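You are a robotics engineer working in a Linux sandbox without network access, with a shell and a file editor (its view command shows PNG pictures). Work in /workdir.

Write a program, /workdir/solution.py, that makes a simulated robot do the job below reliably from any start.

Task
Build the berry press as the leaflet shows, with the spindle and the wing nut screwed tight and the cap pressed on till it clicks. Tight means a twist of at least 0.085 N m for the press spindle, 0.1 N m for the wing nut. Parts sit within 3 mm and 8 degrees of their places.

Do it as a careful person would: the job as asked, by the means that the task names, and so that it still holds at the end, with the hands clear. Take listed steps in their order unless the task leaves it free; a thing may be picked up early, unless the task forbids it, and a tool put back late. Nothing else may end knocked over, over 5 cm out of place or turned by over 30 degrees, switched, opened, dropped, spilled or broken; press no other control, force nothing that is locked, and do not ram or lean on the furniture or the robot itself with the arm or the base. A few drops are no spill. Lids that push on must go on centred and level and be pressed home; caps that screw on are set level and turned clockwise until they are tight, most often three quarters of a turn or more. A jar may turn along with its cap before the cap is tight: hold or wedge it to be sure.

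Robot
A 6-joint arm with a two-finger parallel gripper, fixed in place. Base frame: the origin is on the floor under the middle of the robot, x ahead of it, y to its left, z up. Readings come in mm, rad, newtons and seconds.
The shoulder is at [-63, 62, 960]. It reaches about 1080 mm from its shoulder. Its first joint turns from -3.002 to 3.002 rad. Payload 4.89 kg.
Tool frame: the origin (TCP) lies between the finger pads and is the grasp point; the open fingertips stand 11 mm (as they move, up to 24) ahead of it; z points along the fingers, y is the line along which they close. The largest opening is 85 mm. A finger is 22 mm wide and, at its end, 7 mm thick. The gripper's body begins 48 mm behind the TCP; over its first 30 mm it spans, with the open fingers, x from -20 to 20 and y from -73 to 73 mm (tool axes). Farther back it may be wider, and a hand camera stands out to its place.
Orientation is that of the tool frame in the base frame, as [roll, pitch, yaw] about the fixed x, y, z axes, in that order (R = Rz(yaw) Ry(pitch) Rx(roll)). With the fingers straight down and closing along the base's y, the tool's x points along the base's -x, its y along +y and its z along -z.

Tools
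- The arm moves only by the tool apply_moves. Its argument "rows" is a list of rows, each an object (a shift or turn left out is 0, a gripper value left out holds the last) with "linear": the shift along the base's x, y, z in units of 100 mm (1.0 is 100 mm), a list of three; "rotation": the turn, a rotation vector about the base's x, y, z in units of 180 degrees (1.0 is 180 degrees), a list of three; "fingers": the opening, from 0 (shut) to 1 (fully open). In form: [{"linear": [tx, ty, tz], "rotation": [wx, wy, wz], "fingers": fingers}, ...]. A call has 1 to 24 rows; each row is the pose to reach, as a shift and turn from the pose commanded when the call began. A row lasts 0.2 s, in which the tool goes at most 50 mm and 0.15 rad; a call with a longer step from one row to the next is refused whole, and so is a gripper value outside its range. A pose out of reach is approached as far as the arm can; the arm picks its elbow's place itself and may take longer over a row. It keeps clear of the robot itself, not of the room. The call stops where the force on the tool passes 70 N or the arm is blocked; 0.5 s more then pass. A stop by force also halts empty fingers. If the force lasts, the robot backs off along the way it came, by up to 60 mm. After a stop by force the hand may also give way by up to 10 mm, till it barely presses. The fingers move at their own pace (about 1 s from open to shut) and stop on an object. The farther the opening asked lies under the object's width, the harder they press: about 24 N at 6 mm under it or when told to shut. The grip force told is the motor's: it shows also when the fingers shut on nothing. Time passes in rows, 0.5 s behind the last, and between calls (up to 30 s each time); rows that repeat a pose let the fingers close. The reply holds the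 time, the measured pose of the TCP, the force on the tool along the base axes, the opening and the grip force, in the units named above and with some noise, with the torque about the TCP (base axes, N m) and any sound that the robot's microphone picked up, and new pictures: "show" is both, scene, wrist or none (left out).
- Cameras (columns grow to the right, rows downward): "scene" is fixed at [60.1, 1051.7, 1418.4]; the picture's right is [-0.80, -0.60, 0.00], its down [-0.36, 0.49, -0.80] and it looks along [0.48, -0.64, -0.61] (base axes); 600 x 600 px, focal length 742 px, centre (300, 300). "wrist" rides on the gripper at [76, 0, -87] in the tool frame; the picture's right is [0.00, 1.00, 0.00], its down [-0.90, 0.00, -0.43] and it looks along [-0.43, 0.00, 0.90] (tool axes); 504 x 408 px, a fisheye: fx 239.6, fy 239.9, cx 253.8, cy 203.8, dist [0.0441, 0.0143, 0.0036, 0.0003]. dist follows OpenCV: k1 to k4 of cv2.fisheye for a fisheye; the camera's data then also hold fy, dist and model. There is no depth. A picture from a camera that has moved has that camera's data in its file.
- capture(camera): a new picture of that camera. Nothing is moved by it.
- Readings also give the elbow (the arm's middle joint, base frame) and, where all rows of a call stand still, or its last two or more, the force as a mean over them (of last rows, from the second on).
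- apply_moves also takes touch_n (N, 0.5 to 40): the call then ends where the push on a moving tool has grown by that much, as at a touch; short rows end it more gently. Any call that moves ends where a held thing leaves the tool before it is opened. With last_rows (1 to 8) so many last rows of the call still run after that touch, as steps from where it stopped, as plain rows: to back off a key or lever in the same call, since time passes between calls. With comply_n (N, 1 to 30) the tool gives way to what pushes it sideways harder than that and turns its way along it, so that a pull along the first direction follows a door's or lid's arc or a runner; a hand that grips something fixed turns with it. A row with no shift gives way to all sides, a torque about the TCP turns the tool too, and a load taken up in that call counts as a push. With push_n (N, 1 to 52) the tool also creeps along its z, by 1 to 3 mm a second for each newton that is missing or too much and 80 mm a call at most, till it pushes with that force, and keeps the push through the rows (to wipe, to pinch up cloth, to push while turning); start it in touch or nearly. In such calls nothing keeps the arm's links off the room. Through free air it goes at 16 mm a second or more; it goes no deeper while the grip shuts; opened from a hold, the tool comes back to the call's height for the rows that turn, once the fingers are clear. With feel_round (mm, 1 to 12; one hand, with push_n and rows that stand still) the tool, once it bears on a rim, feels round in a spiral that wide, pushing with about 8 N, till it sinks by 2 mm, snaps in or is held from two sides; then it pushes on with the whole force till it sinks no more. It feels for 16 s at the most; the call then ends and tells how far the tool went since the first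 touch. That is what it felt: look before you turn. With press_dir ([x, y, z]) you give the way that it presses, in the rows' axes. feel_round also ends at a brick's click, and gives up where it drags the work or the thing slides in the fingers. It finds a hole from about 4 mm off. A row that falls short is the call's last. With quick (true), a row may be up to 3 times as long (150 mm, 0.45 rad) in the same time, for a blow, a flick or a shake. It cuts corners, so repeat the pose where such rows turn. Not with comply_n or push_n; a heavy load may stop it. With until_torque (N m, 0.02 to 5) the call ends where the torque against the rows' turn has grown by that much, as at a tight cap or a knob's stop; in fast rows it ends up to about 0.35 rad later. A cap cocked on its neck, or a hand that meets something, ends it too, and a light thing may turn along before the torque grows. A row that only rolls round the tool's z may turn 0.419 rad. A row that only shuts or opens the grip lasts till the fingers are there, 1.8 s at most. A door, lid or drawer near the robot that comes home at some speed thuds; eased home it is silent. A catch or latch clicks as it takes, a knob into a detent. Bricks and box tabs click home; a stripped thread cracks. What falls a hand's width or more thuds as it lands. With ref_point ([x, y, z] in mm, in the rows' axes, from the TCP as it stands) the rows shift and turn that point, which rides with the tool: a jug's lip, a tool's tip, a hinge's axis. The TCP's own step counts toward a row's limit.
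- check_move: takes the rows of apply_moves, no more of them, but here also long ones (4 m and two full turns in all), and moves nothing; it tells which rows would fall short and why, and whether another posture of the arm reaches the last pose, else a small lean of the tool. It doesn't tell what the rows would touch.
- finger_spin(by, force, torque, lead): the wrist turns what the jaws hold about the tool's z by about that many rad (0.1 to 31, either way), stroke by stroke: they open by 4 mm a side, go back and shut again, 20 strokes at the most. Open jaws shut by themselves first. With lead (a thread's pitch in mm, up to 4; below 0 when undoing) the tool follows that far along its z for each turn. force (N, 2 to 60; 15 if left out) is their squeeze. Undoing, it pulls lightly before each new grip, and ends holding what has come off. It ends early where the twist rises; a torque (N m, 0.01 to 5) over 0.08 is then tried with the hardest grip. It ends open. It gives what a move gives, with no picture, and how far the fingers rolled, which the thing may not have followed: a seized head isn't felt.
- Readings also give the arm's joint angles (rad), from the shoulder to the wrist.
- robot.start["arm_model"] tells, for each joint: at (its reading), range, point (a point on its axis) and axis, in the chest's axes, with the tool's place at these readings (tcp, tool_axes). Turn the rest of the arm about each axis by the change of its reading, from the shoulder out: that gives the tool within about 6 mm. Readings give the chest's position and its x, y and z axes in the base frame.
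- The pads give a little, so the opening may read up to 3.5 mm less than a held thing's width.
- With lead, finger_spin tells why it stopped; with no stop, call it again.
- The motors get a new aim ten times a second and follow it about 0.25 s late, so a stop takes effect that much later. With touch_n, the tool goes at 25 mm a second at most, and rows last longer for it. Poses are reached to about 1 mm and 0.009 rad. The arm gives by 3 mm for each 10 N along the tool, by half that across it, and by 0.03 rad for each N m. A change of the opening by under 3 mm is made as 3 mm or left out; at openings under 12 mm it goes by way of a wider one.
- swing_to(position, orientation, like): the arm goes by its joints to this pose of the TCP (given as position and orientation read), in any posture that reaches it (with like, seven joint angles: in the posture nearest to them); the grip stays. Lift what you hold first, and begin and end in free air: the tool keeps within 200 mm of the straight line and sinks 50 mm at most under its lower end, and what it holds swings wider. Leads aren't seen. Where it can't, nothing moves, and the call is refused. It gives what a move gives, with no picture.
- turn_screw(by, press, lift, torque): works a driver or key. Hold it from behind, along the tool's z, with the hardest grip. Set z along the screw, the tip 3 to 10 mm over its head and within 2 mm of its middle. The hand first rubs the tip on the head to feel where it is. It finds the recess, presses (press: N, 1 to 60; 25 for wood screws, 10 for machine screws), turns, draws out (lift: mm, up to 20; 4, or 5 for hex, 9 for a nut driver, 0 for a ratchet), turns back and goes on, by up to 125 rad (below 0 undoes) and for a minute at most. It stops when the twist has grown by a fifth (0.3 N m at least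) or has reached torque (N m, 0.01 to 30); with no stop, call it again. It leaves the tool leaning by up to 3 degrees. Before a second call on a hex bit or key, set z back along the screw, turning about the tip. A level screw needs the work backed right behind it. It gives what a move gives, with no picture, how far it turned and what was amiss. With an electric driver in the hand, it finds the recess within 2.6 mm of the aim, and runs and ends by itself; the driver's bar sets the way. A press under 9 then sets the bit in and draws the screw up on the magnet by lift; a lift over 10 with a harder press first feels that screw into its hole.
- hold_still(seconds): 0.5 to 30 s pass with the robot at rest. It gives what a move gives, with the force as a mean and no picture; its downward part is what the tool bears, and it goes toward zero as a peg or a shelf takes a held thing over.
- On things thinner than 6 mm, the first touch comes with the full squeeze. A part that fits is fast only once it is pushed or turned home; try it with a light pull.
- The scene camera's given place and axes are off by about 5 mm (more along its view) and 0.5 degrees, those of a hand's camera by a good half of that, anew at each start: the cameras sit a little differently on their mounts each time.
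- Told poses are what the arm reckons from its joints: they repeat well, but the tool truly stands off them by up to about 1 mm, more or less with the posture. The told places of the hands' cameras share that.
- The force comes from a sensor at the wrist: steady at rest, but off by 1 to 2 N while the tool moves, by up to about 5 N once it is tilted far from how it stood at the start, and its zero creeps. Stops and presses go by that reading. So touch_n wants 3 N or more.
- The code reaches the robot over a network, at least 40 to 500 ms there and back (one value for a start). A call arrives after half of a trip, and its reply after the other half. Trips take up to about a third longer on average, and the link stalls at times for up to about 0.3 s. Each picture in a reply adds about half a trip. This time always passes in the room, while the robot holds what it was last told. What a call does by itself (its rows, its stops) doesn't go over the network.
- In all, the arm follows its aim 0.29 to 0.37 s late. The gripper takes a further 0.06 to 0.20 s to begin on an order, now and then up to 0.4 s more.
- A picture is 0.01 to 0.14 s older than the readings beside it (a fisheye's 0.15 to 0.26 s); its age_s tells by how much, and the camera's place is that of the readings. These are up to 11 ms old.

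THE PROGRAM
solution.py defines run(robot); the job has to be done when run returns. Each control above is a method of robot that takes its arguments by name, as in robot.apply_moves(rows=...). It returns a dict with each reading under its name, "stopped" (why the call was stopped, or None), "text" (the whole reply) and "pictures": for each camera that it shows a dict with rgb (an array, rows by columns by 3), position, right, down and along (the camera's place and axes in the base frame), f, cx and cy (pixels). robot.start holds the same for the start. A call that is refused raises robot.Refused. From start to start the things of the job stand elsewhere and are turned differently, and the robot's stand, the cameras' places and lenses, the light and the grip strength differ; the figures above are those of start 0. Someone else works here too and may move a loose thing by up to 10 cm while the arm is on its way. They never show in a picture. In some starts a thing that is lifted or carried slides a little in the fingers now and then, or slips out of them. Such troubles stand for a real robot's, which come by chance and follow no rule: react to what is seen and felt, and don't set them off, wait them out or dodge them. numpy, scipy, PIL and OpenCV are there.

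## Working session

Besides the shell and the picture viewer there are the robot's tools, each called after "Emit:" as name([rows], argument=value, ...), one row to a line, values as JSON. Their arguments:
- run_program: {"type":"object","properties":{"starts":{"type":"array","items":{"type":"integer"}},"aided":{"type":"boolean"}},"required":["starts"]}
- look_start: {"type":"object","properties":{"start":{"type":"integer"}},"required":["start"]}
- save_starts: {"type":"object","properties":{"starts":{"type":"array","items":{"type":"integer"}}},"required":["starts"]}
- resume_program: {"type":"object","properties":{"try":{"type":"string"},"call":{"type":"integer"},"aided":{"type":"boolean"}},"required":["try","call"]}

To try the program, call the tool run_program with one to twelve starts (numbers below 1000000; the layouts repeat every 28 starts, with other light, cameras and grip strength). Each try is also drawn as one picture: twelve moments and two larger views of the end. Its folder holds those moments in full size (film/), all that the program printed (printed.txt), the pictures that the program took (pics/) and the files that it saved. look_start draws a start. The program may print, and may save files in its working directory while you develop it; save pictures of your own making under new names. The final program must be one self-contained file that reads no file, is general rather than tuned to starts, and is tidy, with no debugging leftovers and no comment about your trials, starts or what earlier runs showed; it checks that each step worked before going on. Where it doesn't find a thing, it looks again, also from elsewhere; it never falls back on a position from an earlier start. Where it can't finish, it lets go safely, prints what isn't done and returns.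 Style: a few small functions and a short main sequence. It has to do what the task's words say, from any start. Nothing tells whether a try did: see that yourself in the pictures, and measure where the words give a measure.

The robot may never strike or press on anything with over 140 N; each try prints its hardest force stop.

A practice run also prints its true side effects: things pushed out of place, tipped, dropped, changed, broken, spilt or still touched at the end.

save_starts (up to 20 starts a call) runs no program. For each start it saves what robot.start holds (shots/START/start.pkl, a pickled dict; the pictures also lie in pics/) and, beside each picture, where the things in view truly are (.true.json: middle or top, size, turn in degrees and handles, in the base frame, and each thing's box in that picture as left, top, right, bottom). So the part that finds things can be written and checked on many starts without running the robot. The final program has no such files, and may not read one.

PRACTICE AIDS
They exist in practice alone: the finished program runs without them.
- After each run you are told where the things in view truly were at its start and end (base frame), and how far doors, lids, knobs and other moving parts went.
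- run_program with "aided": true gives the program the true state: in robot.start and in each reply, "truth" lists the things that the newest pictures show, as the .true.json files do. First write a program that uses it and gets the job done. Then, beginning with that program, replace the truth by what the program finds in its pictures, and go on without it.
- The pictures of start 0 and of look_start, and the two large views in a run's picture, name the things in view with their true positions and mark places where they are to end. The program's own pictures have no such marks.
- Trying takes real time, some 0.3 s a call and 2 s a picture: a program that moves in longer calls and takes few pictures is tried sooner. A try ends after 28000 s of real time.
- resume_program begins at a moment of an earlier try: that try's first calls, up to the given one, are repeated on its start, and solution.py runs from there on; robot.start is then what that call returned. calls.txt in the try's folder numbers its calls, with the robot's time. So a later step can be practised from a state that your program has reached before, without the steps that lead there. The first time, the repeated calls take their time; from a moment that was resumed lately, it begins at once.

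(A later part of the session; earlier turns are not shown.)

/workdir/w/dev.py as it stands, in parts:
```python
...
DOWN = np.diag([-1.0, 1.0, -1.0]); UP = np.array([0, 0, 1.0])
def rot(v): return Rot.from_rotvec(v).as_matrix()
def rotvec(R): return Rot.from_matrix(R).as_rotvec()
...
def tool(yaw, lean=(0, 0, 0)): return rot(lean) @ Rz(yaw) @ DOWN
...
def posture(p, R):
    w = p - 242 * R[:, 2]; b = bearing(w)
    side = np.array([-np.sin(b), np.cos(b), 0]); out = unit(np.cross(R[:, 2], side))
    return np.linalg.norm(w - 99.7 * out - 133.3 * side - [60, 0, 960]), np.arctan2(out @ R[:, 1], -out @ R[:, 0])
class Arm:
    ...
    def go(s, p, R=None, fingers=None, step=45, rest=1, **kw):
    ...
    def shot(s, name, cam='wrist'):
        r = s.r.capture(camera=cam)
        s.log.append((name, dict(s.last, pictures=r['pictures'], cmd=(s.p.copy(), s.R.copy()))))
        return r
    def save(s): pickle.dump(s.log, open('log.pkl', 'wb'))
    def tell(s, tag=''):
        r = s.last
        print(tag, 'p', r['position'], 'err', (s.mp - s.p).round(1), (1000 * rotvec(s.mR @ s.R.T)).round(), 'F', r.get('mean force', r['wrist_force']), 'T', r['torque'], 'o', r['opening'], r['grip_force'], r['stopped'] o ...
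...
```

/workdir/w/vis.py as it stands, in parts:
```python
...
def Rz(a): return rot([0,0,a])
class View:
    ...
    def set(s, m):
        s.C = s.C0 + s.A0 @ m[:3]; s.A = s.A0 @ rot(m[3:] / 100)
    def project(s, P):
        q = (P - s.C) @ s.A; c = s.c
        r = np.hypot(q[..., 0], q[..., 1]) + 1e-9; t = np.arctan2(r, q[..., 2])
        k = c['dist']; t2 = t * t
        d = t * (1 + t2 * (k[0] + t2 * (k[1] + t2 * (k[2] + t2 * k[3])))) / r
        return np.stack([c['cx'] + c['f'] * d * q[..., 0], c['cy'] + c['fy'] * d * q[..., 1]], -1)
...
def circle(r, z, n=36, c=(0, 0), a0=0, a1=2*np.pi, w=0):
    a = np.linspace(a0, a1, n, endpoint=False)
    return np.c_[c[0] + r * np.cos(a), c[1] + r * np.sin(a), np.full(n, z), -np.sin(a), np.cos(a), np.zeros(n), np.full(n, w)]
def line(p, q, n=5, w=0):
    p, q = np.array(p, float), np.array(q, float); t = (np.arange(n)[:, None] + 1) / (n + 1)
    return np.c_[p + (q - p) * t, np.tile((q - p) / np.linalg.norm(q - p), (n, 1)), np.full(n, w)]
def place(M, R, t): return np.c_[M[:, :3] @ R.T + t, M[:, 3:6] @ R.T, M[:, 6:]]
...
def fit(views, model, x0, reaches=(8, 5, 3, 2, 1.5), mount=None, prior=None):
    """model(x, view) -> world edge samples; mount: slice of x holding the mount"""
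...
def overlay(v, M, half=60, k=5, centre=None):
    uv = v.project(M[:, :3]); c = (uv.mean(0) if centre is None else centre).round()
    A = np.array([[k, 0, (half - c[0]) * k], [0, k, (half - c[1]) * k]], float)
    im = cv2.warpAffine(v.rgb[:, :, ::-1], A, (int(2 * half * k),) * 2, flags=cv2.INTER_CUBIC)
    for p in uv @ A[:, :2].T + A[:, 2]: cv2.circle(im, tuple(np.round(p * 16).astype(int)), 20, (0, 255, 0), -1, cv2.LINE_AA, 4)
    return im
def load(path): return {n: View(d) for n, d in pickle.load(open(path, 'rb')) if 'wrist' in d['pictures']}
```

```bash
cd /workdir; cat > w/t8.py <<'E'
import sys; sys.path.insert(0,'w')
from vis import *
np.set_printoptions(precision=2,suppress=True,linewidth=170)
L=pickle.load(open('runs/005_start18/log.pkl','rb'))
A=[];b=[];rows=[]
for n,d in L:
    c=d['pictures']['wrist']; R=Rot.from_euler('xyz',d['orientation']).as_matrix(); p=np.array(d['position'])
    A.append(np.c_[R,np.eye(3)]); b.append(c['position']-p)
    rows.append(np.r_[p-d['cmd'][0],Rot.from_matrix(R@d['cmd'][1].T).as_rotvec()*1000,p%1,Rot.from_matrix(R.T@np.column_stack([c['right'],c['down'],c['along']])).as_euler('ZXY',degrees=True)])
x=np.linalg.lstsq(np.vstack(A),np.concatenate(b),rcond=None)[0]; print('mount, bias',x,(np.vstack(A)@x-np.concatenate(b)).std())
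rows=np.array(rows); print(rows[:14]); print(rows.mean(0)); print(rows.std(0))
for q in (0.5,0.75,0.8,0.9,1,1.1,1.2,1.25,1.5): print(q,abs(np.exp(2j*np.pi*np.array([d['position'] for n,d in L])/q).mean(0)))
E
python3 w/t8.py
cat > w/t7.py <<'E'
import sys; sys.path.insert(0,'w')
from vis import *
np.set_printoptions(precision=2,suppress=True,linewidth=150)
V=load('runs/005_start18/log.pkl')
vs=[V[f'pan{i}'] for i in range(7)]
def model(x,v):
    ri,ro,hw,Ro,zr,Ri,rb,zb,rh=x[10:]
    s=np.vstack([line((ri,-hw,0),(ri,hw,0),4,1),line((ro,-hw,0),(ro,hw,0),4,1),line((ri,hw,0),(ro,hw,0),1,1),line((ri,-hw,0),(ro,-hw,0),1,1)])
    M=np.vstack([place(s,Rz(k*np.pi/5),0) for k in range(10)]+[circle(Ro,zr,60,a0=-1.3,a1=4.45),circle(Ri,zr,60,a0=-1.3,a1=4.45),circle(rb,zb,24),circle(rh,zb,16)])
    return place(M,Rz(x[3]/100),x[:3])
x0=np.r_[414.3,548.6,789,76*1.745,np.zeros(6),43.3,56.7,13,74,-5,70,12,-5,4.5]
pr=np.full(len(x0),0.003); pr[[13]]=0.1
x,e=fit(vs,model,x0,mount=slice(4,10),prior=pr,reaches=(8,5,3,2,2,1.5)); print(x,e)
np.save('w/m18.npy',x[4:10])
for v in vs:
    y,e=fit([v],lambda y,v:model(np.r_[y,x[4:]],v),x[:4],reaches=(2,1.5)); print(y,e)
def g(n,box=(152,352,100,290),k=2.5):
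    c=cv2.resize(V[n].rgb[box[2]:box[3],box[0]:box[1],::-1],None,fx=k,fy=k,interpolation=cv2.INTER_CUBIC)
    cv2.putText(c,n,(5,25),0,0.8,(0,255,255),2); return c
names=[['st1','st2','st3','pan5'],['cap2','cap3','nut2','nut3'],['sp2','sp3','wash2','plate1']]
cv2.imwrite('w/a.png',np.vstack([np.hstack([g(n) for n in r]) for r in names]))
E
python3 w/t7.py
```

```text
mount, bias [ 76.32   0.   -86.46   0.27  -0.45  -0.11] 0.1699903522153753
[[  0.5    0.35   0.4   -0.19  -0.56  -0.45   0.6    0.2    0.4   89.87 -25.48  -0.1 ]
 [ -0.2    0.6    0.    -3.29   1.05   1.15   0.8    0.6    0.    90.06 -25.44   0.08]
 [ -0.09   0.12  -0.3   -3.07  -3.13  -1.91   0.9    0.7    0.7   89.93 -25.53  -0.04]
 [ -0.25  -0.03   0.1    0.24  -0.33   0.74   0.2    0.3    0.1   89.89 -25.53   0.  ]
 [  0.22   0.13   0.1    1.97   5.     3.73   0.6    0.6    0.1   89.98 -25.46  -0.02]
 [ -0.11   0.09   0.    -1.8    2.45  -1.93   0.9    0.8    0.    89.96 -25.49   0.08]
 [ -0.08  -0.47   0.3   -1.71   1.11   0.74   0.9    0.4    0.3   90.07 -25.6    0.13]
 [ -0.08   0.24  -0.1   -2.37   5.44   1.04   0.6    0.3    0.9   89.91 -25.41   0.06]
 [  0.2   -0.41  -0.1   -3.58   4.01   0.05   0.2    0.5    0.9   89.98 -25.56   0.08]
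 [  0.2    0.06   0.1    1.3   -2.01  -1.05   0.2    0.1    0.1   90.   -25.42   0.03]
 [ -0.56  -0.19   0.2    3.01  -0.33  -0.77   0.8    0.8    0.2   89.96 -25.54  -0.02]
 [  0.27   0.17  -0.1    3.68   1.84   3.23   0.3    0.3    0.9   89.99 -25.51  -0.01]
 [  0.54   0.17  -0.1    2.35   3.61   4.55   0.9    0.7    0.9   89.95 -25.52   0.06]
 [  0.49   0.23   0.3   -3.14   2.94  -2.27   0.1    0.9    0.3   89.94 -25.58   0.02]]
[  0.25   0.12   0.02  -0.32   1.1    0.42   0.46   0.46   0.42  89.97 -25.49   0.03]
[0.31 0.28 0.25 3.   2.41 2.37 0.32 0.27 0.32 0.04 0.05 0.06]
0.5 [0.05 0.06 0.04]
0.75 [0.09 0.09 0.04]
0.8 [0.12 0.25 0.03]
0.9 [0.2  0.01 0.2 ]
1 [0.22 0.11 0.22]
1.1 [0.14 0.17 0.08]
1.2 [0.31 0.07 0.41]
1.25 [0.11 0.06 0.3 ]
1.5 [0.23 0.22 0.24]
[414.18 552.65 788.38 132.86   0.4    0.59   5.22  -0.04  -0.06   0.42  42.07  54.62  12.69  70.66  -4.73  70.66  11.38  -4.75   5.14] 0.1620297003094227
[414.12 552.59 788.16 132.96] 0.13110979218228347
[414.18 552.68 788.42 132.68] 0.2116241783329583
[414.21 552.64 788.34 132.87] 0.11150909223121055
[414.35 552.49 788.52 132.81] 0.10059188375338116
[414.17 552.7  788.49 132.82] 0.1451498471250124
[413.94 552.71 788.48 132.77] 0.17664952186985122
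[414.18 552.68 788.39 132.84] 0.14816603746149867
```

View /workdir/w/a.png

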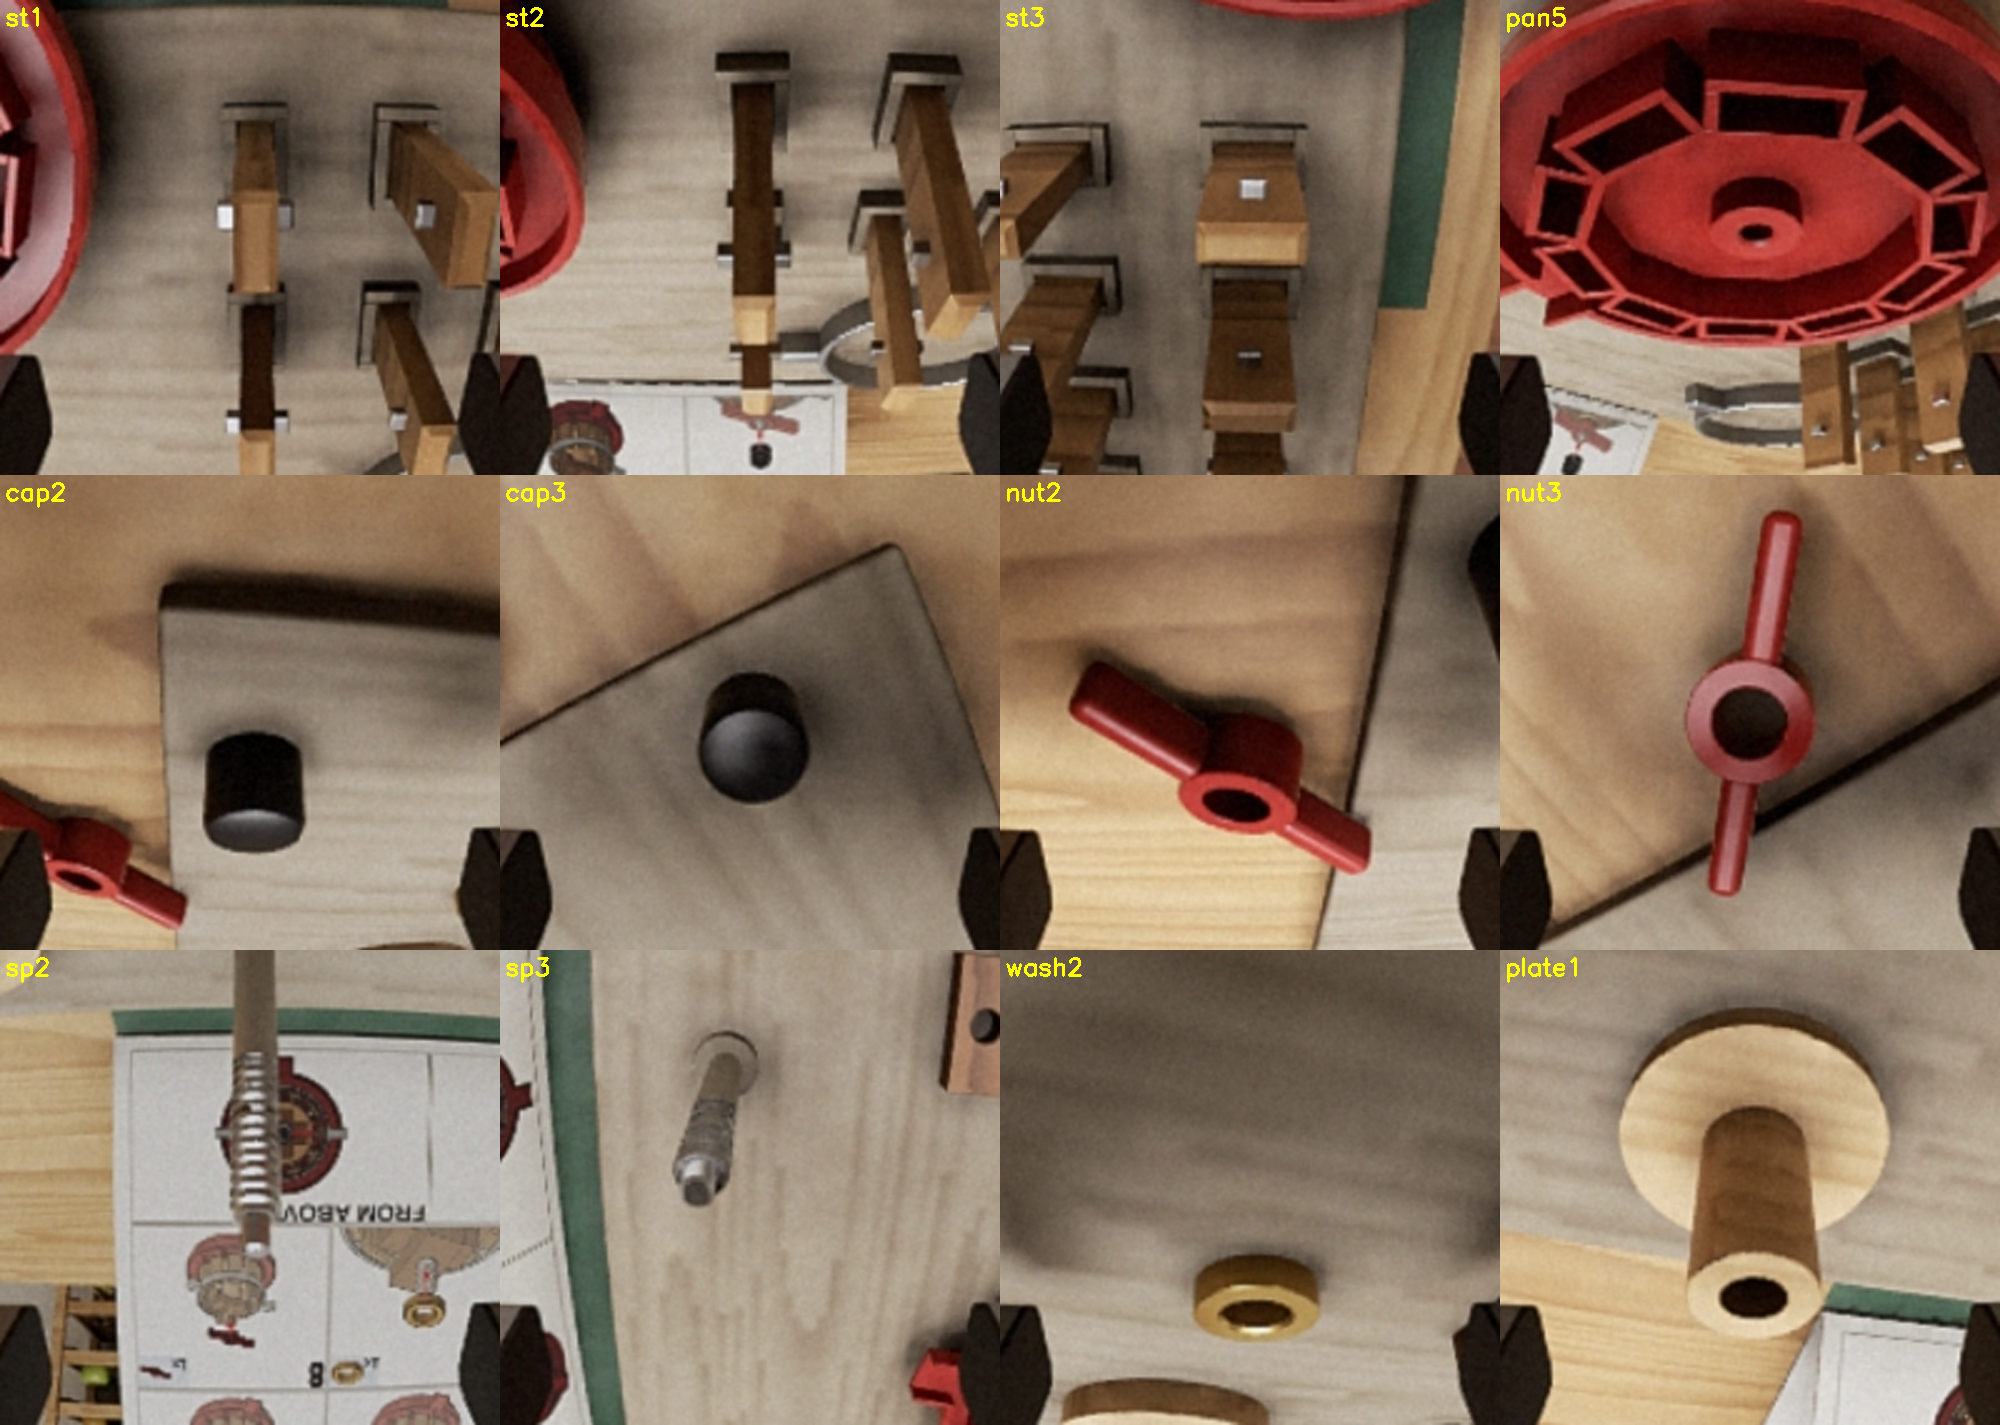

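```bash
cd /workdir; cat >> w/vis.py <<'E'

def tube(ro, ri, z0, z1): return ('tube', ro, ri, z0, z1)
def box(x0, x1, hy, z0, z1): return ('box', x0, x1, hy, z0, z1)
def inside(solids, P, m=0.15):
    r = np.hypot(P[..., 0], P[..., 1]); out = np.zeros(r.shape, bool)
    for s in solids:
        hit = (P[..., 2] > s[-2] + m) & (P[..., 2] < s[-1] - m)
        if s[0] == 'tube': hit &= (r < s[1] - m) & (r > s[2] + m if s[2] else True)
        else: hit &= (P[..., 0] > s[1] + m) & (P[..., 0] < s[2] - m) & (abs(P[..., 1]) < s[3] - m)
        out |= hit
    return out
def outline(solids, eye):
    E = []
    for s in solids:
        z0, z1 = s[-2:]
        if s[0] == 'tube':
            E += [circle(r, z, 28) for r in s[1:3] if r for z in (z0, z1)]
            a, d = np.arctan2(eye[1], eye[0]), np.arccos(min(s[1] / np.hypot(*eye[:2]), 1))
            for b in (a + d, a - d):
                x, y = s[1] * np.cos(b), s[1] * np.sin(b); E.append(line((x, y, z0), (x, y, z1), 6))
        else:
            _, x0, x1, h, z0, z1 = s
            for y in (-h, h):
                E += [line((x0, y, z), (x1, y, z), 6) for z in (z0, z1)] + [line((x, y, z0), (x, y, z1), 6) for x in (x0, x1)]
            E += [line((x, -h, z), (x, h, z), 4) for x in (x0, x1) for z in (z0, z1)]
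    return np.vstack(E)
def seen(solids, E, eye):
    d = eye - E[:, :3]; d /= np.linalg.norm(d, axis=1)[:, None]
    return ~inside(solids, E[:, None, :3] + d[:, None] * np.array([0.7, 1.5, 3, 5, 8, 12, 17, 23, 30, 40, 55])[:, None]).any(1)
E
cat > w/t9.py <<'E'
import sys; sys.path.insert(0,'w')
from vis import *
np.set_printoptions(precision=2,suppress=True,linewidth=150)
V=load('runs/005_start18/log.pkl'); m=np.load('w/m18.npy')
for v in V.values(): v.set(m)
out=[]
def dims(name,sol,x0,show,prior=None,reaches=(6,4,3,2,1.5),views=None):
    vs=[v for n,v in V.items() if n[:-1]==name] if views is None else [V[n] for n in views]
    x=np.array(x0,float)
    for reach in reaches:
        keep={}
        def model(x,v):
            R=Rz(x[3]/100); eye=R.T@(v.C-x[:3]); S=sol(*x[4:]); E=outline(S,eye)
            if id(v) not in keep: keep[id(v)]=seen(S,E,eye)
            return place(E[keep[id(v)]],R,x[:3])
        pr=np.full(len(x),0.05)
        if prior: pr[prior]=10
        x,e=fit(vs,model,x,reaches=(reach,),prior=pr)
    print(name,x,e); out.append(overlay(vs[show],model(x,vs[show]),62,4))
dims('st',lambda a,b,h,c,w,z0,z1,fa,fb,fh:[box(-a,a,b,0,h),box(-w,w,c,z0,z1),box(-fa,fa,fb,0,fh)],[425,670,750,0,11,4.5,68.5,8.5,2.5,44,49,15,9,6],2,[2],reaches=(3,2,2,1.5))
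dims('blk',lambda a,b,h,r:[box(-a,a,b,0,h),tube(r,0,h-.01,h)],[500,355,750,-157,30,14,14,7.5],2)
dims('wash',lambda a,b,h:[tube(a,b,0,h)],[500,265,750,0,14,7.5,8],2)
dims('plate',lambda a,h,b,r,H:[tube(a,0,0,h),tube(b,r,h,H)],[605,260,750,0,38.5,8,14,7.5,66],1)
dims('hoop',lambda a,b,h,l,w:[tube(a,b,0,h),box(a,l,w,0,h),box(-l,-a,w,0,h)],[595,760,750,-157,58,55,14,80,5],2)
def tri(obs):
    def ray(v,uv):
        r=least_squares(lambda q:v.project(v.C+v.A@np.r_[q,100])-uv,[0,0]).x; d=v.A@np.r_[r,100]; return d/np.linalg.norm(d)
    A=0;b=0
    for n,(u,w) in obs.items():
        d=ray(V[n],np.array([152+(u%500)/2.5,100+(w%475)/2.5])-0.3); Q=np.eye(3)-np.outer(d,d); A=A+Q; b=b+Q@V[n].C
    return np.linalg.solve(A,b)
c=tri(dict(cap2=(254,828),cap3=(754,754))); print('cap',c)
dims('cap',lambda a,h:[tube(a,0,0,h)],[c[0],c[1],750,0,10,18],2)
c=tri(dict(nut2=(1237,803),nut3=(1750,722))); e=tri(dict(nut2=(1085,705),nut3=(1783,522)));print('nut',c,e)
dims('nut',lambda a,b,h,l,w,z0,z1:[tube(a,b,0,h),box(a,l,w,z0,z1),box(-l,-a,w,z0,z1)],[c[0],c[1],740,100*np.arctan2(*(e-c)[1::-1]),13,7.5,c[2]-740,40,3.5,2,c[2]-740],2)
c=tri(dict(sp2=(256,1250),sp3=(697,1190))); print('sp',c)
dims('sp',lambda a,h,b,H,c,H2:[tube(a,0,0,h),tube(b,0,h,H),tube(c,0,H,H2)],[c[0],c[1],750,0,12,7,6.5,c[2]-760,4,c[2]-750],3,[2])
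cv2.imwrite('w/a.png',np.vstack([np.hstack(out[:4]),np.hstack(out[4:])]))
E
python3 w/t9.py
```

```text
st [425.2  669.64 749.93   0.99  11.06   4.52  67.14   8.62   2.39  43.65  49.68  15.96   9.54   7.38] 0.24517270947002803
blk [ 500.26  354.76  749.41 -157.     29.89   13.86   13.76    7.69] 0.18435838157477996
wash [500.24 264.69 748.95  -0.11  13.65   8.41   8.43] 0.2729899800576977
plate [605.23 259.73 761.09  -0.81  38.4    0.13  14.9    7.49  54.08] 0.19685165415993205
hoop [ 594.83  759.84  749.52 -156.82   55.11   55.18   13.33   79.64    4.93] 0.24435090942322338
cap [424.09 170.63 767.12]
cap [424.31 170.74 748.38 -52.26  10.63  18.97] 0.3493008132503179
nut [484.68 122.57 756.95] [458.23  94.15 750.35]
nut [ 484.77  122.69  737.78 -230.98   12.88    7.41   20.15   40.12    3.75    3.74   20.62] 0.5379965237262904
sp [609.94 379.87 889.19]
sp [610.12 379.84 750.02 -91.52  14.41  11.48   6.91 129.06   3.88 138.1 ] 0.31082350194844816
```

View /workdir/w/a.png

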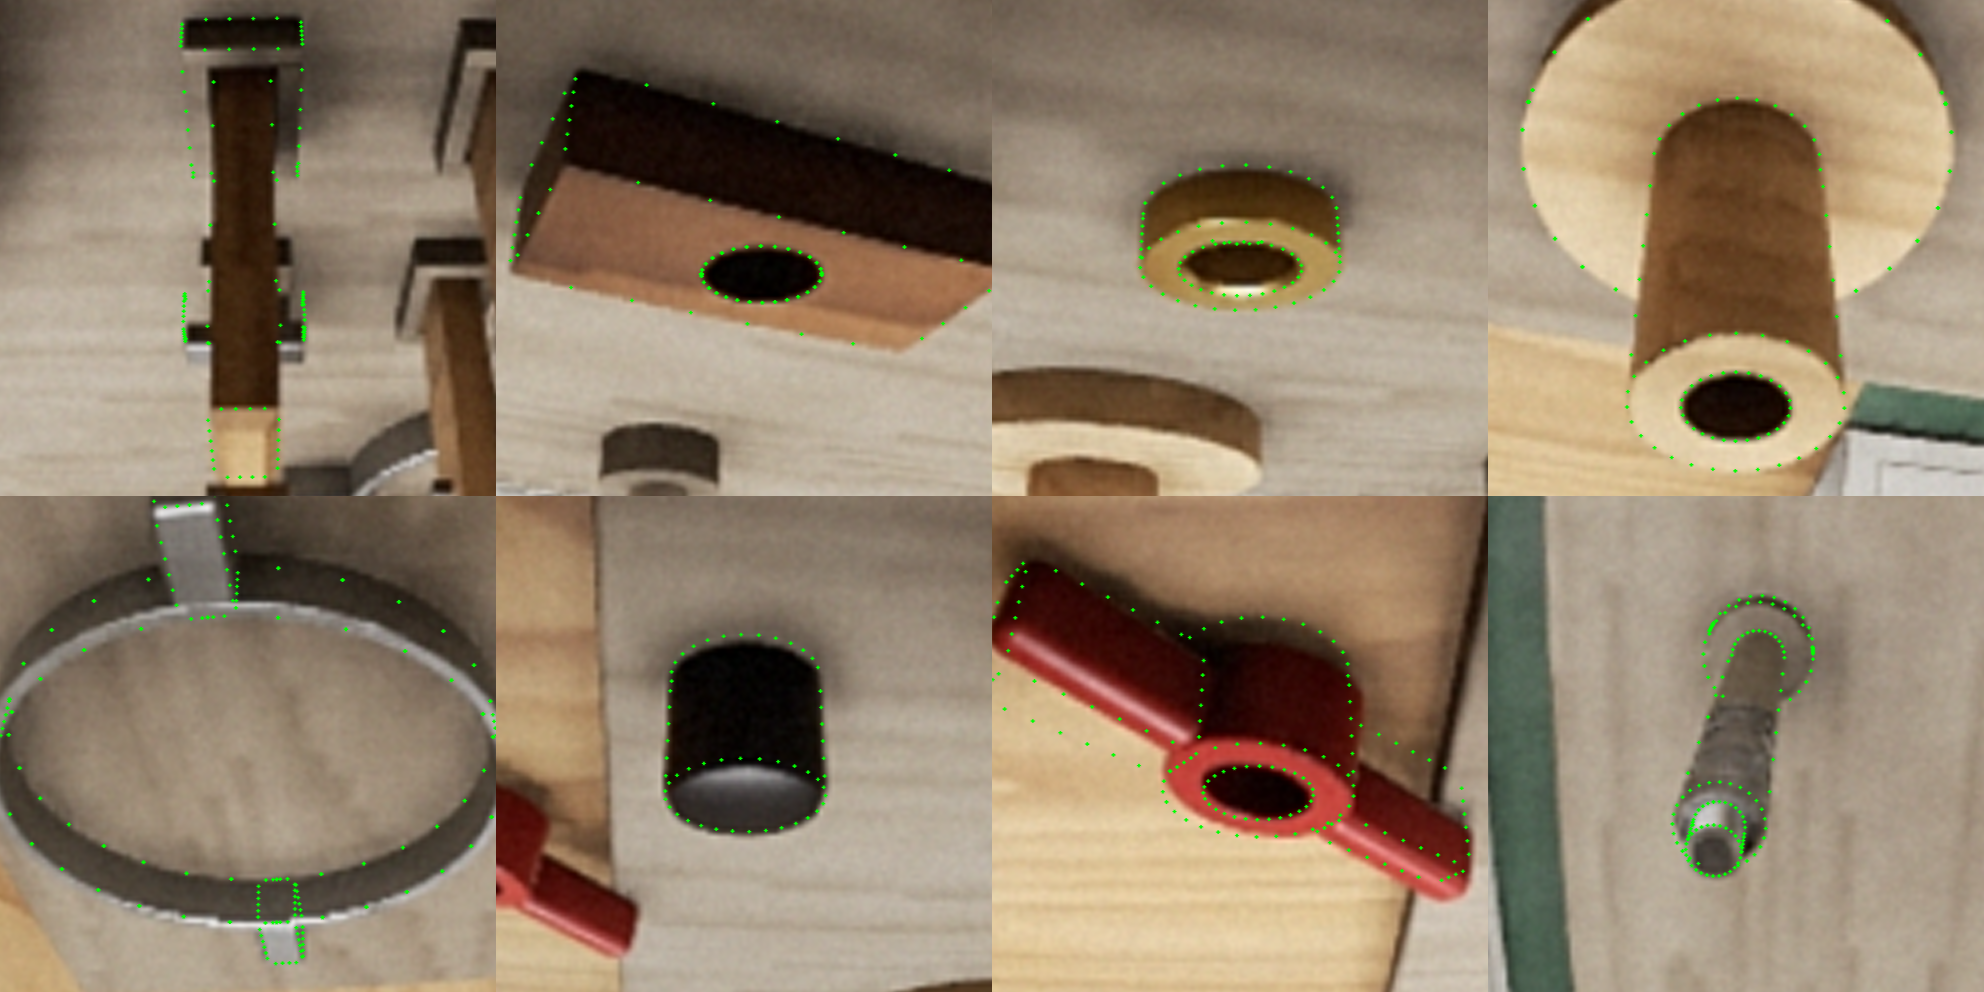

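```bash
cd /workdir
cat w/dev.py > solution.py; cat >> solution.py <<'E'
def tip(o): return np.interp(o, [0, 20, 40, 60, 85], [24, 23.7, 22, 19, 11])
def run(robot):
    a = Arm(robot)
    a.go([400, 600, 950], tool(0)); a.go([425, 670, 880], tool(0), fingers=24)
    for ax in range(2):
        out = []
        for i in range(12):
            a.go(a.p + np.eye(3)[ax] * (0.25 if i < 8 else -0.25), rest=0); out.append((a.mp - [425, 670, 880]).round(1).tolist())
        print(out)
    out = []
    for i in range(12):
        a.go(a.p, rot([0.002 if i < 8 else -0.002, 0, 0]) @ a.R, rest=0); out.append((rotvec(a.mR @ DOWN) * 1000).round().tolist() + (a.mp - a.p).round(1).tolist())
    print(out)
    pan = np.array([414.18, 552.65, 789]); pyaw = 1.3286
    def profile(z_to, limit=12):
        z0 = None
        while a.p[2] > z_to:
            a.go(a.p - [0, 0, 2], rest=0); F = a.last['wrist_force']
            print('   ', a.mp, F, a.last['torque'], a.last['opening'], a.last['text'].count('click'))
            if F[2] > limit: break
    for n, (src, k, off) in enumerate([((425, 670), 0, 0), ((425, 715), 1, 1.5)]):
        a.go([*src, 880], tool(0), fingers=24); a.go([*src, 828]); a.shot(f'pre{n}')
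        a.go(a.p, fingers=0, rest=2); a.tell('grip'); a.shot(f'grip{n}')
        a.go([*src, 842], step=5); a.tell('lift'); a.go([*src, 910]); a.tell('lifted'); a.shot(f'held{n}')
        ang = pyaw + k * np.pi / 5; s = pan + Rz(ang) @ [48.35 + off, 0, 0]
        a.go([s[0], s[1], 910], tool(ang - np.pi / 2)); a.go([s[0], s[1], 789 + 78 + 4]); a.tell('over'); a.shot(f'over{n}')
        profile(789 + 78 - 22)
        a.shot(f'in{n}'); a.shot('s', 'scene')
        a.go(a.p + [0, 0, 3]); a.tell('relax')
        a.go(a.p, fingers=20, rest=2); a.tell('open'); a.go([s[0], s[1], 910]); a.shot(f'after{n}')
    lean = np.array([-0.4, 0, 0]); R = tool(np.pi / 2, -lean); print(R[:, 2])
    src = np.array([485, 850, 820 - 17]); p = src - 23 * R[:, 2]
    a.go([440, 700, 900], R, fingers=36); a.go(p + [0, 0, 45]); a.shot('farpre'); a.go(p); a.tell('far'); print(posture(p, R))
    a.go(a.p, fingers=0, rest=2); a.tell('grip'); a.shot('fargrip'); a.shot('s', 'scene')
    a.go(p + [0, 0, 14], step=5); a.tell('lift'); a.go(p + [0, 0, 85]); a.tell('lifted'); print(posture(a.p, R)); a.shot('farheld')
    foot = R.T @ (np.array([485, 850, 750]) - p)
    ang = pyaw + 8 * np.pi / 5; s = pan + Rz(ang) @ [48.35, 0, 0]; Q = Rz(ang - np.pi / 2) @ R
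    q = s - Q @ foot
    a.go([q[0], q[1], a.p[2]], Q); a.go(q + [0, 0, 4]); a.shot('farover'); profile(q[2] - 22)
    a.shot('s', 'scene'); a.go(a.p + [0, 0, 3]); a.go(a.p, fingers=30, rest=2); a.go(a.p + [0, 0, 50]); a.shot('farafter')
    a.save()
E
```

```text
(no output)
```

Emit:
run_program(starts=[18], aided=true)

```text
start 18: the program ran to its end; ended at 131 s after 127 calls; force stops 0; side effects: none; picture: runs/006_start18/film.png
truly, at the start (base frame, mm): iron press pan middle [424.0, 551.0, 769.0], turned 76.0 degrees; oak stave middle [425.0, 850.0, 785.0], turned 0.0 degrees; oak stave middle [425.0, 805.0, 785.0], turned 0.0 degrees; oak stave middle [425.0, 760.0, 785.0], turned 0.0 degrees; oak stave middle [425.0, 715.0, 785.0], turned 0.0 degrees; oak stave middle [425.0, 670.0, 785.0], turned 0.0 degrees; oak stave middle [485.0, 850.0, 785.0], turned 0.0 degrees; oak stave middle [485.0, 805.0, 785.0], turned 0.0 degrees; oak stave middle [485.0, 760.0, 785.0], turned 0.0 degrees; oak stave middle [485.0, 715.0, 785.0], turned 0.0 degrees; oak stave middle [485.0, 670.0, 785.0], turned 0.0 degrees; steel hoop middle [595.0, 760.0, 757.0], turned -90.0 degrees; pressing plate middle [605.0, 260.0, 783.0], turned -90.0 degrees; pressing block middle [500.0, 355.0, 757.0], turned -90.0 degrees; pressing block middle [395.0, 367.0, 757.0], turned 152.0 degrees; thrust washer middle [500.0, 265.0, 754.0], turned -90.0 degrees
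truly, at the end (base frame, mm): iron press pan middle [424.0, 551.0, 769.0], turned 76.0 degrees; oak stave middle [425.0, 850.0, 785.0], turned 0.0 degrees; oak stave middle [425.0, 805.0, 785.0], turned 0.0 degrees; oak stave middle [425.0, 760.0, 785.0], turned 0.0 degrees; oak stave middle [396.0, 598.0, 809.0], turned 22.0 degrees; oak stave middle [426.0, 600.0, 809.0], turned -14.0 degrees; oak stave middle [463.0, 557.0, 809.0], turned -86.0 degrees; oak stave middle [485.0, 805.0, 785.0], turned 0.0 degrees; oak stave middle [485.0, 760.0, 785.0], turned 0.0 degrees; oak stave middle [485.0, 715.0, 785.0], turned 0.0 degrees; oak stave middle [485.0, 670.0, 785.0], turned 0.0 degrees; steel hoop middle [595.0, 760.0, 757.0], turned -90.0 degrees; pressing plate middle [605.0, 260.0, 783.0], turned -90.0 degrees; pressing block middle [500.0, 355.0, 757.0], turned -90.0 degrees; pressing block middle [395.0, 367.0, 757.0], turned 152.0 degrees; thrust washer middle [500.0, 265.0, 754.0], turned -90.0 degrees
0.7, -0.3, 0.4] [0.0, -0.1, 0.04] 8.7 0
    [395.3 598.6 860.1] [-0.9, 0.0, 0.5] [-0.01, -0.11, 0.01] 8.7 0
    [395.3 598.4 858.4] [-1.3, 0.3, 0.1] [-0.04, -0.18, 0.01] 8.7 0
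    [395.5 598.4 856.3] [-1.2, -0.1, 0.7] [0.01, -0.16, 0.02] 8.7 0
    [395.5 598.5 854.8] [-0.9, 0.1, 0.3] [-0.01, -0.11, 0.01] 8.7 0
    [395.4 598.5 852.8] [-1.2, -1.2, 3.3] [0.04, -0.04, 0.01] 8.7 0
    [395.4 598.5 852.8] [-0.9, -1.0, 4.8] [0.04, -0.04, 0.01] 8.7 0
RESYNC None [ 0.1 -0.3  3.8]
    [395.5 598.5 852.8] [-1.6, -1.7, 9.2] [0.0, -0.03, 0.03] 8.7 0
    [395.5 598.5 852.8] [-2.4, -2.5, 13.4] [-0.03, -0.02, 0.04] 8.7 0
relax p [395.6, 598.6, 852.8] err [ 0.1  0.1 -1. ] [ 0. -0.  1.] F [-1.2, -1.3, 7.1] T [0.03, -0.03, 0.03] o 8.7 31.7  
open p [395.6, 598.5, 852.8] err [ 0.1  0.  -1. ] [-0. -0. -0.] F [-0.52, -0.35, 0.7] T [0.07, -0.09, 0.02] o 20.0 0.0  
RESYNC None [-0.5  0.1 -3.7]
[ 0.          0.38941834 -0.92106099]
far p [484.9, 840.8, 824.2] err [-0.1 -0.2  0. ] [ 2. -3.  2.] F [-0.9, -0.4, -0.3] T [0.09, -0.13, -0.06] o 36.1 0.1  
(np.float64(756.2640219680343), np.float64(-0.6334676523019661))
grip p [485.0, 840.7, 824.3] err [ 0.  -0.3  0.1] [ 2. -3.  2.] F [-0.86, -0.46, -0.17] T [0.07, -0.12, -0.04] o 22.1 31.9  
lift p [485.3, 841.5, 837.5] err [ 0.3  0.5 -0.7] [ 2. -3.  2.] F [-0.7, -0.5, -1.3] T [0.14, -0.09, -0.03] o 22.1 31.7  
lifted p [485.2, 841.3, 908.7] err [ 0.2  0.3 -0.5] [ 2. -3.  2.] F [-0.5, -0.3, -1.0] T [0.07, -0.09, -0.03] o 22.1 31.9  
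(np.float64(767.2316468697267), np.float64(-0.6334676523019661))
    [453.8 555.8 864.6] [-0.4, -0.9, 0.4] [0.13, -0.04, 0.06] 22.1 0
    [454.  555.9 862.5] [-1.0, -0.6, -0.1] [0.08, -0.15, 0.05] 22.1 0
    [453.8 555.9 860.6] [-1.3, -0.6, 0.9] [0.08, -0.06, 0.05] 22.1 0
    [453.7 555.8 858.4] [-0.8, -0.7, 0.7] [0.08, -0.04, 0.06] 22.1 0
    [453.7 555.9 856.5] [-1.2, -0.7, 0.4] [0.09, -0.12, 0.06] 22.1 0
    [453.6 556.  854.7] [-0.6, -0.4, 0.2] [0.07, -0.06, 0.04] 22.1 0
    [453.7 556.1 852.7] [-0.5, -0.5, 0.2] [0.07, -0.05, 0.05] 22.1 0
    [453.5 555.8 850.5] [-1.1, -0.2, 0.6] [0.03, -0.11, 0.03] 22.1 0
    [453.7 555.9 848.5] [-0.9, -0.6, 0.6] [0.08, -0.09, 0.05] 22.1 0
    [453.6 555.9 848.1] [-1.4, -0.6, 3.4] [0.01, -0.13, 0.05] 22.1 0
    [453.6 556.  848.1] [-1.6, -0.9, 6.6] [-0.04, -0.09, 0.03] 22.1 0
RESYNC None [0.  0.6 4.9]
    [453.5 556.1 848.1] [-1.9, -1.3, 10.5] [-0.09, -0.06, 0.04] 22.1 0
    [453.5 556.1 848.1] [-2.4, -2.3, 14.6] [-0.1, -0.06, 0.05] 22.1 0
RESYNC None [-0.1 -0.2 -5.1]
```

```bash
cd /workdir; cat runs/006_start18/printed.txt | cut -c1-600 | head -48
```

```text
[[0.7, 0.4, 0.0], [0.7, 0.5, -0.1], [0.7, 0.5, 0.0], [0.7, 0.5, 0.0], [1.5, 0.0, 0.2], [1.4, 0.0, 0.2], [1.4, 0.0, 0.2], [1.4, 0.0, 0.2], [1.4, 0.0, 0.2], [1.4, 0.0, 0.2], [1.4, 0.0, 0.2], [1.4, 0.0, 0.2]]
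[[1.4, 0.0, 0.2], [1.4, 0.0, 0.2], [0.5, 1.2, 0.0], [0.5, 1.2, 0.0], [0.5, 1.2, 0.0], [0.5, 1.2, 0.0], [0.5, 1.2, 0.0], [0.8, 2.2, 0.3], [0.7, 2.2, 0.2], [0.9, 1.2, 0.1], [0.9, 1.2, 0.1], [0.9, 1.2, 0.1]]
[[-4.0, 2.0, -0.0, -0.1, 0.2, 0.1], [6.0, 0.0, 1.0, -0.2, 0.1, 0.2], [6.0, 0.0, 1.0, -0.2, 0.1, 0.1], [6.0, 0.0, 1.0, -0.2, 0.1, 0.1], [6.0, 0.0, 1.0, -0.2, 0.1, 0.1], [6.0, 0.0, 1.0, -0.2, 0.1, 0.1], [14.0, -2.0, -1.0, -0.2, 0.0, 0.4], [14.0, -2.0, -1.0, -0.2, 0.0, 0.1], [14.0, -2.0, -1.0, -0.2, 0.0, 0.2], [14.0, -2.0, -1.0, -0.2, 0.0, 0.1], [14.0, -2.0, -1.0, -0.2, 0.0, 0.1], [6.0, -0.0, -1.0, -0.2, 0.1, 0.0]]
grip p [425.3, 669.7, 828.8] err [ 0.3 -0.3  0.8] [-2.  2.  1.] F [-1.12, -0.15, 1.89] T [0.09, -0.15, 0.0] o 8.7 32.0  
lift p [425.4, 670.0, 842.3] err [0.4 0.  0.3] [-4.  2.  1.] F [-0.9, -0.3, -0.6] T [0.03, -0.15, 0.02] o 8.7 31.8  
lifted p [425.1, 669.9, 910.1] err [ 0.1 -0.1  0.1] [-4.  2.  1.] F [-0.3, 0.2, -0.7] T [-0.03, -0.02, 0.0] o 8.7 32.0  
over p [425.8, 599.1, 871.1] err [ 0.  -0.5  0.1] [0. 2. 4.] F [-0.6, -0.1, 0.1] T [0.03, -0.08, 0.02] o 8.7 31.6  
    [425.8 599.  868.9] [-0.8, 0.2, 0.3] [-0.02, -0.1, 0.03] 8.7 0
    [425.9 599.  867. ] [-0.9, 0.1, 0.4] [-0.01, -0.13, 0.04] 8.7 0
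    [425.9 599.2 865.1] [-1.0, 1.1, 0.8] [0.03, -0.15, 0.03] 8.7 0
    [425.6 599.3 862.8] [-1.1, 0.2, 0.7] [0.04, -0.16, 0.02] 8.7 0
    [425.6 599.3 860.8] [-0.8, 0.3, 0.3] [0.03, -0.12, 0.0] 8.7 0
    [425.5 599.3 859. ] [-0.9, -0.3, 0.4] [0.05, -0.13, 0.01] 8.7 0
    [426.  599.5 856.8] [-1.0, 0.0, 0.6] [0.01, -0.13, 0.01] 8.7 0
    [425.8 599.4 854.8] [-0.9, -0.2, 0.4] [0.03, -0.14, 0.02] 8.7 0
    [425.7 599.5 852.9] [-1.0, -0.3, 0.4] [0.04, -0.15, 0.01] 8.7 0
    [425.8 599.6 852.8] [-1.1, -0.5, 4.2] [-0.03, -0.1, 0.0] 8.7 0
RESYNC None [0.1 0.1 3.8]
    [425.9 599.7 852.8] [-2.0, -0.9, 8.7] [-0.11, -0.09, 0.01] 8.7 0
    [425.9 599.9 852.8] [-2.6, -1.9, 12.7] [-0.1, -0.04, 0.02] 8.7 0
relax p [426.0, 600.0, 852.8] err [ 0.1  0.3 -1. ] [ 1. -0. -0.] F [-1.8, -0.9, 6.8] T [-0.04, -0.1, 0.01] o 8.7 32.1  
open p [426.0, 600.0, 852.8] err [ 0.1  0.3 -1. ] [ 1. -0. -0.] F [-1.0, 0.03, 0.56] T [0.02, -0.15, 0.01] o 20.0 0.0  
RESYNC None [ 0.  -0.2 -3.5]
grip p [424.7, 714.7, 828.8] err [-0.3 -0.3  0.8] [ 4. -0. -4.] F [-0.93, -0.09, 2.09] T [-0.02, -0.15, 0.04] o 8.7 32.2  
lift p [424.8, 714.9, 841.4] err [-0.2 -0.1 -0.6] [ 4. -0. -4.] F [-0.7, -0.2, -0.8] T [0.02, -0.11, 0.03] o 8.7 31.8  
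lifted p [424.7, 714.9, 909.9] err [-0.3 -0.1 -0.1] [-2.  0. -4.] F [-0.9, 0.1, -0.1] T [0.0, -0.14, 0.02] o 8.7 31.3  
over p [395.3, 598.7, 870.9] err [-0.1 -0.1 -0.1] [-1. -1. -4.] F [-0.7, 0.2, 0.2] T [-0.02, -0.12, 0.02] o 8.7 32.2  
    [395.5 598.6 868.5] [-0.7, -0.1, 0.0] [0.02, -0.12, 0.02] 8.7 0
    [395.3 598.8 866.6] [-1.1, 0.0, 1.0] [-0.02, -0.17, 0.04] 8.7 0
    [395.6 598.6 864.3] [-0.7, -0.1, 0.1] [-0.04, -0.13, 0.03] 8.7 0
    [395.6 598.6 862.3] [-0.7, -0.3, 0.4] [0.0, -0.1, 0.04] 8.7 0
    [395.3 598.6 860.1] [-0.9, 0.0, 0.5] [-0.01, -0.11, 0.01] 8.7 0
    [395.3 598.4 858.4] [-1.3, 0.3, 0.1] [-0.04, -0.18, 0.01] 8.7 0
    [395.5 598.4 856.3] [-1.2, -0.1, 0.7] [0.01, -0.16, 0.02] 8.7 0
    [395.5 598.5 854.8] [-0.9, 0.1, 0.3] [-0.01, -0.11, 0.01] 8.7 0
    [395.4 598.5 852.8] [-1.2, -1.2, 3.3] [0.04, -0.04, 0.01] 8.7 0
    [395.4 598.5 852.8] [-0.9, -1.0, 4.8] [0.04, -0.04, 0.01] 8.7 0
RESYNC None [ 0.1 -0.3  3.8]
    [395.5 598.5 852.8] [-1.6, -1.7, 9.2] [0.0, -0.03, 0.03] 8.7 0
    [395.5 598.5 852.8] [-2.4, -2.5, 13.4] [-0.03, -0.02, 0.04] 8.7 0
relax p [395.6, 598.6, 852.8] err [ 0.1  0.1 -1. ] [ 0. -0.  1.] F [-1.2, -1.3, 7.1] T [0.03, -0.03, 0.03] o 8.7 31.7  
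open p [395.6, 598.5, 852.8] err [ 0.1  0.  -1. ] [-0. -0. -0.] F [-0.52, -0.35, 0.7] T [0.07, -0.09, 0.02] o 20.0 0.0  
RESYNC None [-0.5  0.1 -3.7]
[ 0.          0.38941834 -0.92106099]
far p [484.9, 840.8, 824.2] err [-0.1 -0.2  0. ] [ 2. -3.  2.] F [-0.9, -0.4, -0.3] T [0.09, -0.13, -0.06] o 36.1 0.1  
(np.float64(756.2640219680343), np.float64(-0.6334676523019661))
grip p [485.0, 840.7, 824.3] err [ 0.  -0.3  0.1] [ 2. -3.  2.] F [-0.86, -0.46, -0.17] T [0.07, -0.12, -0.04] o 22.1 31.9  
lift p [485.3, 841.5, 837.5] err [ 0.3  0.5 -0.7] [ 2. -3.  2.] F [-0.7, -0.5, -1.3] T [0.14, -0.09, -0.03] o 22.1 31.7  
```

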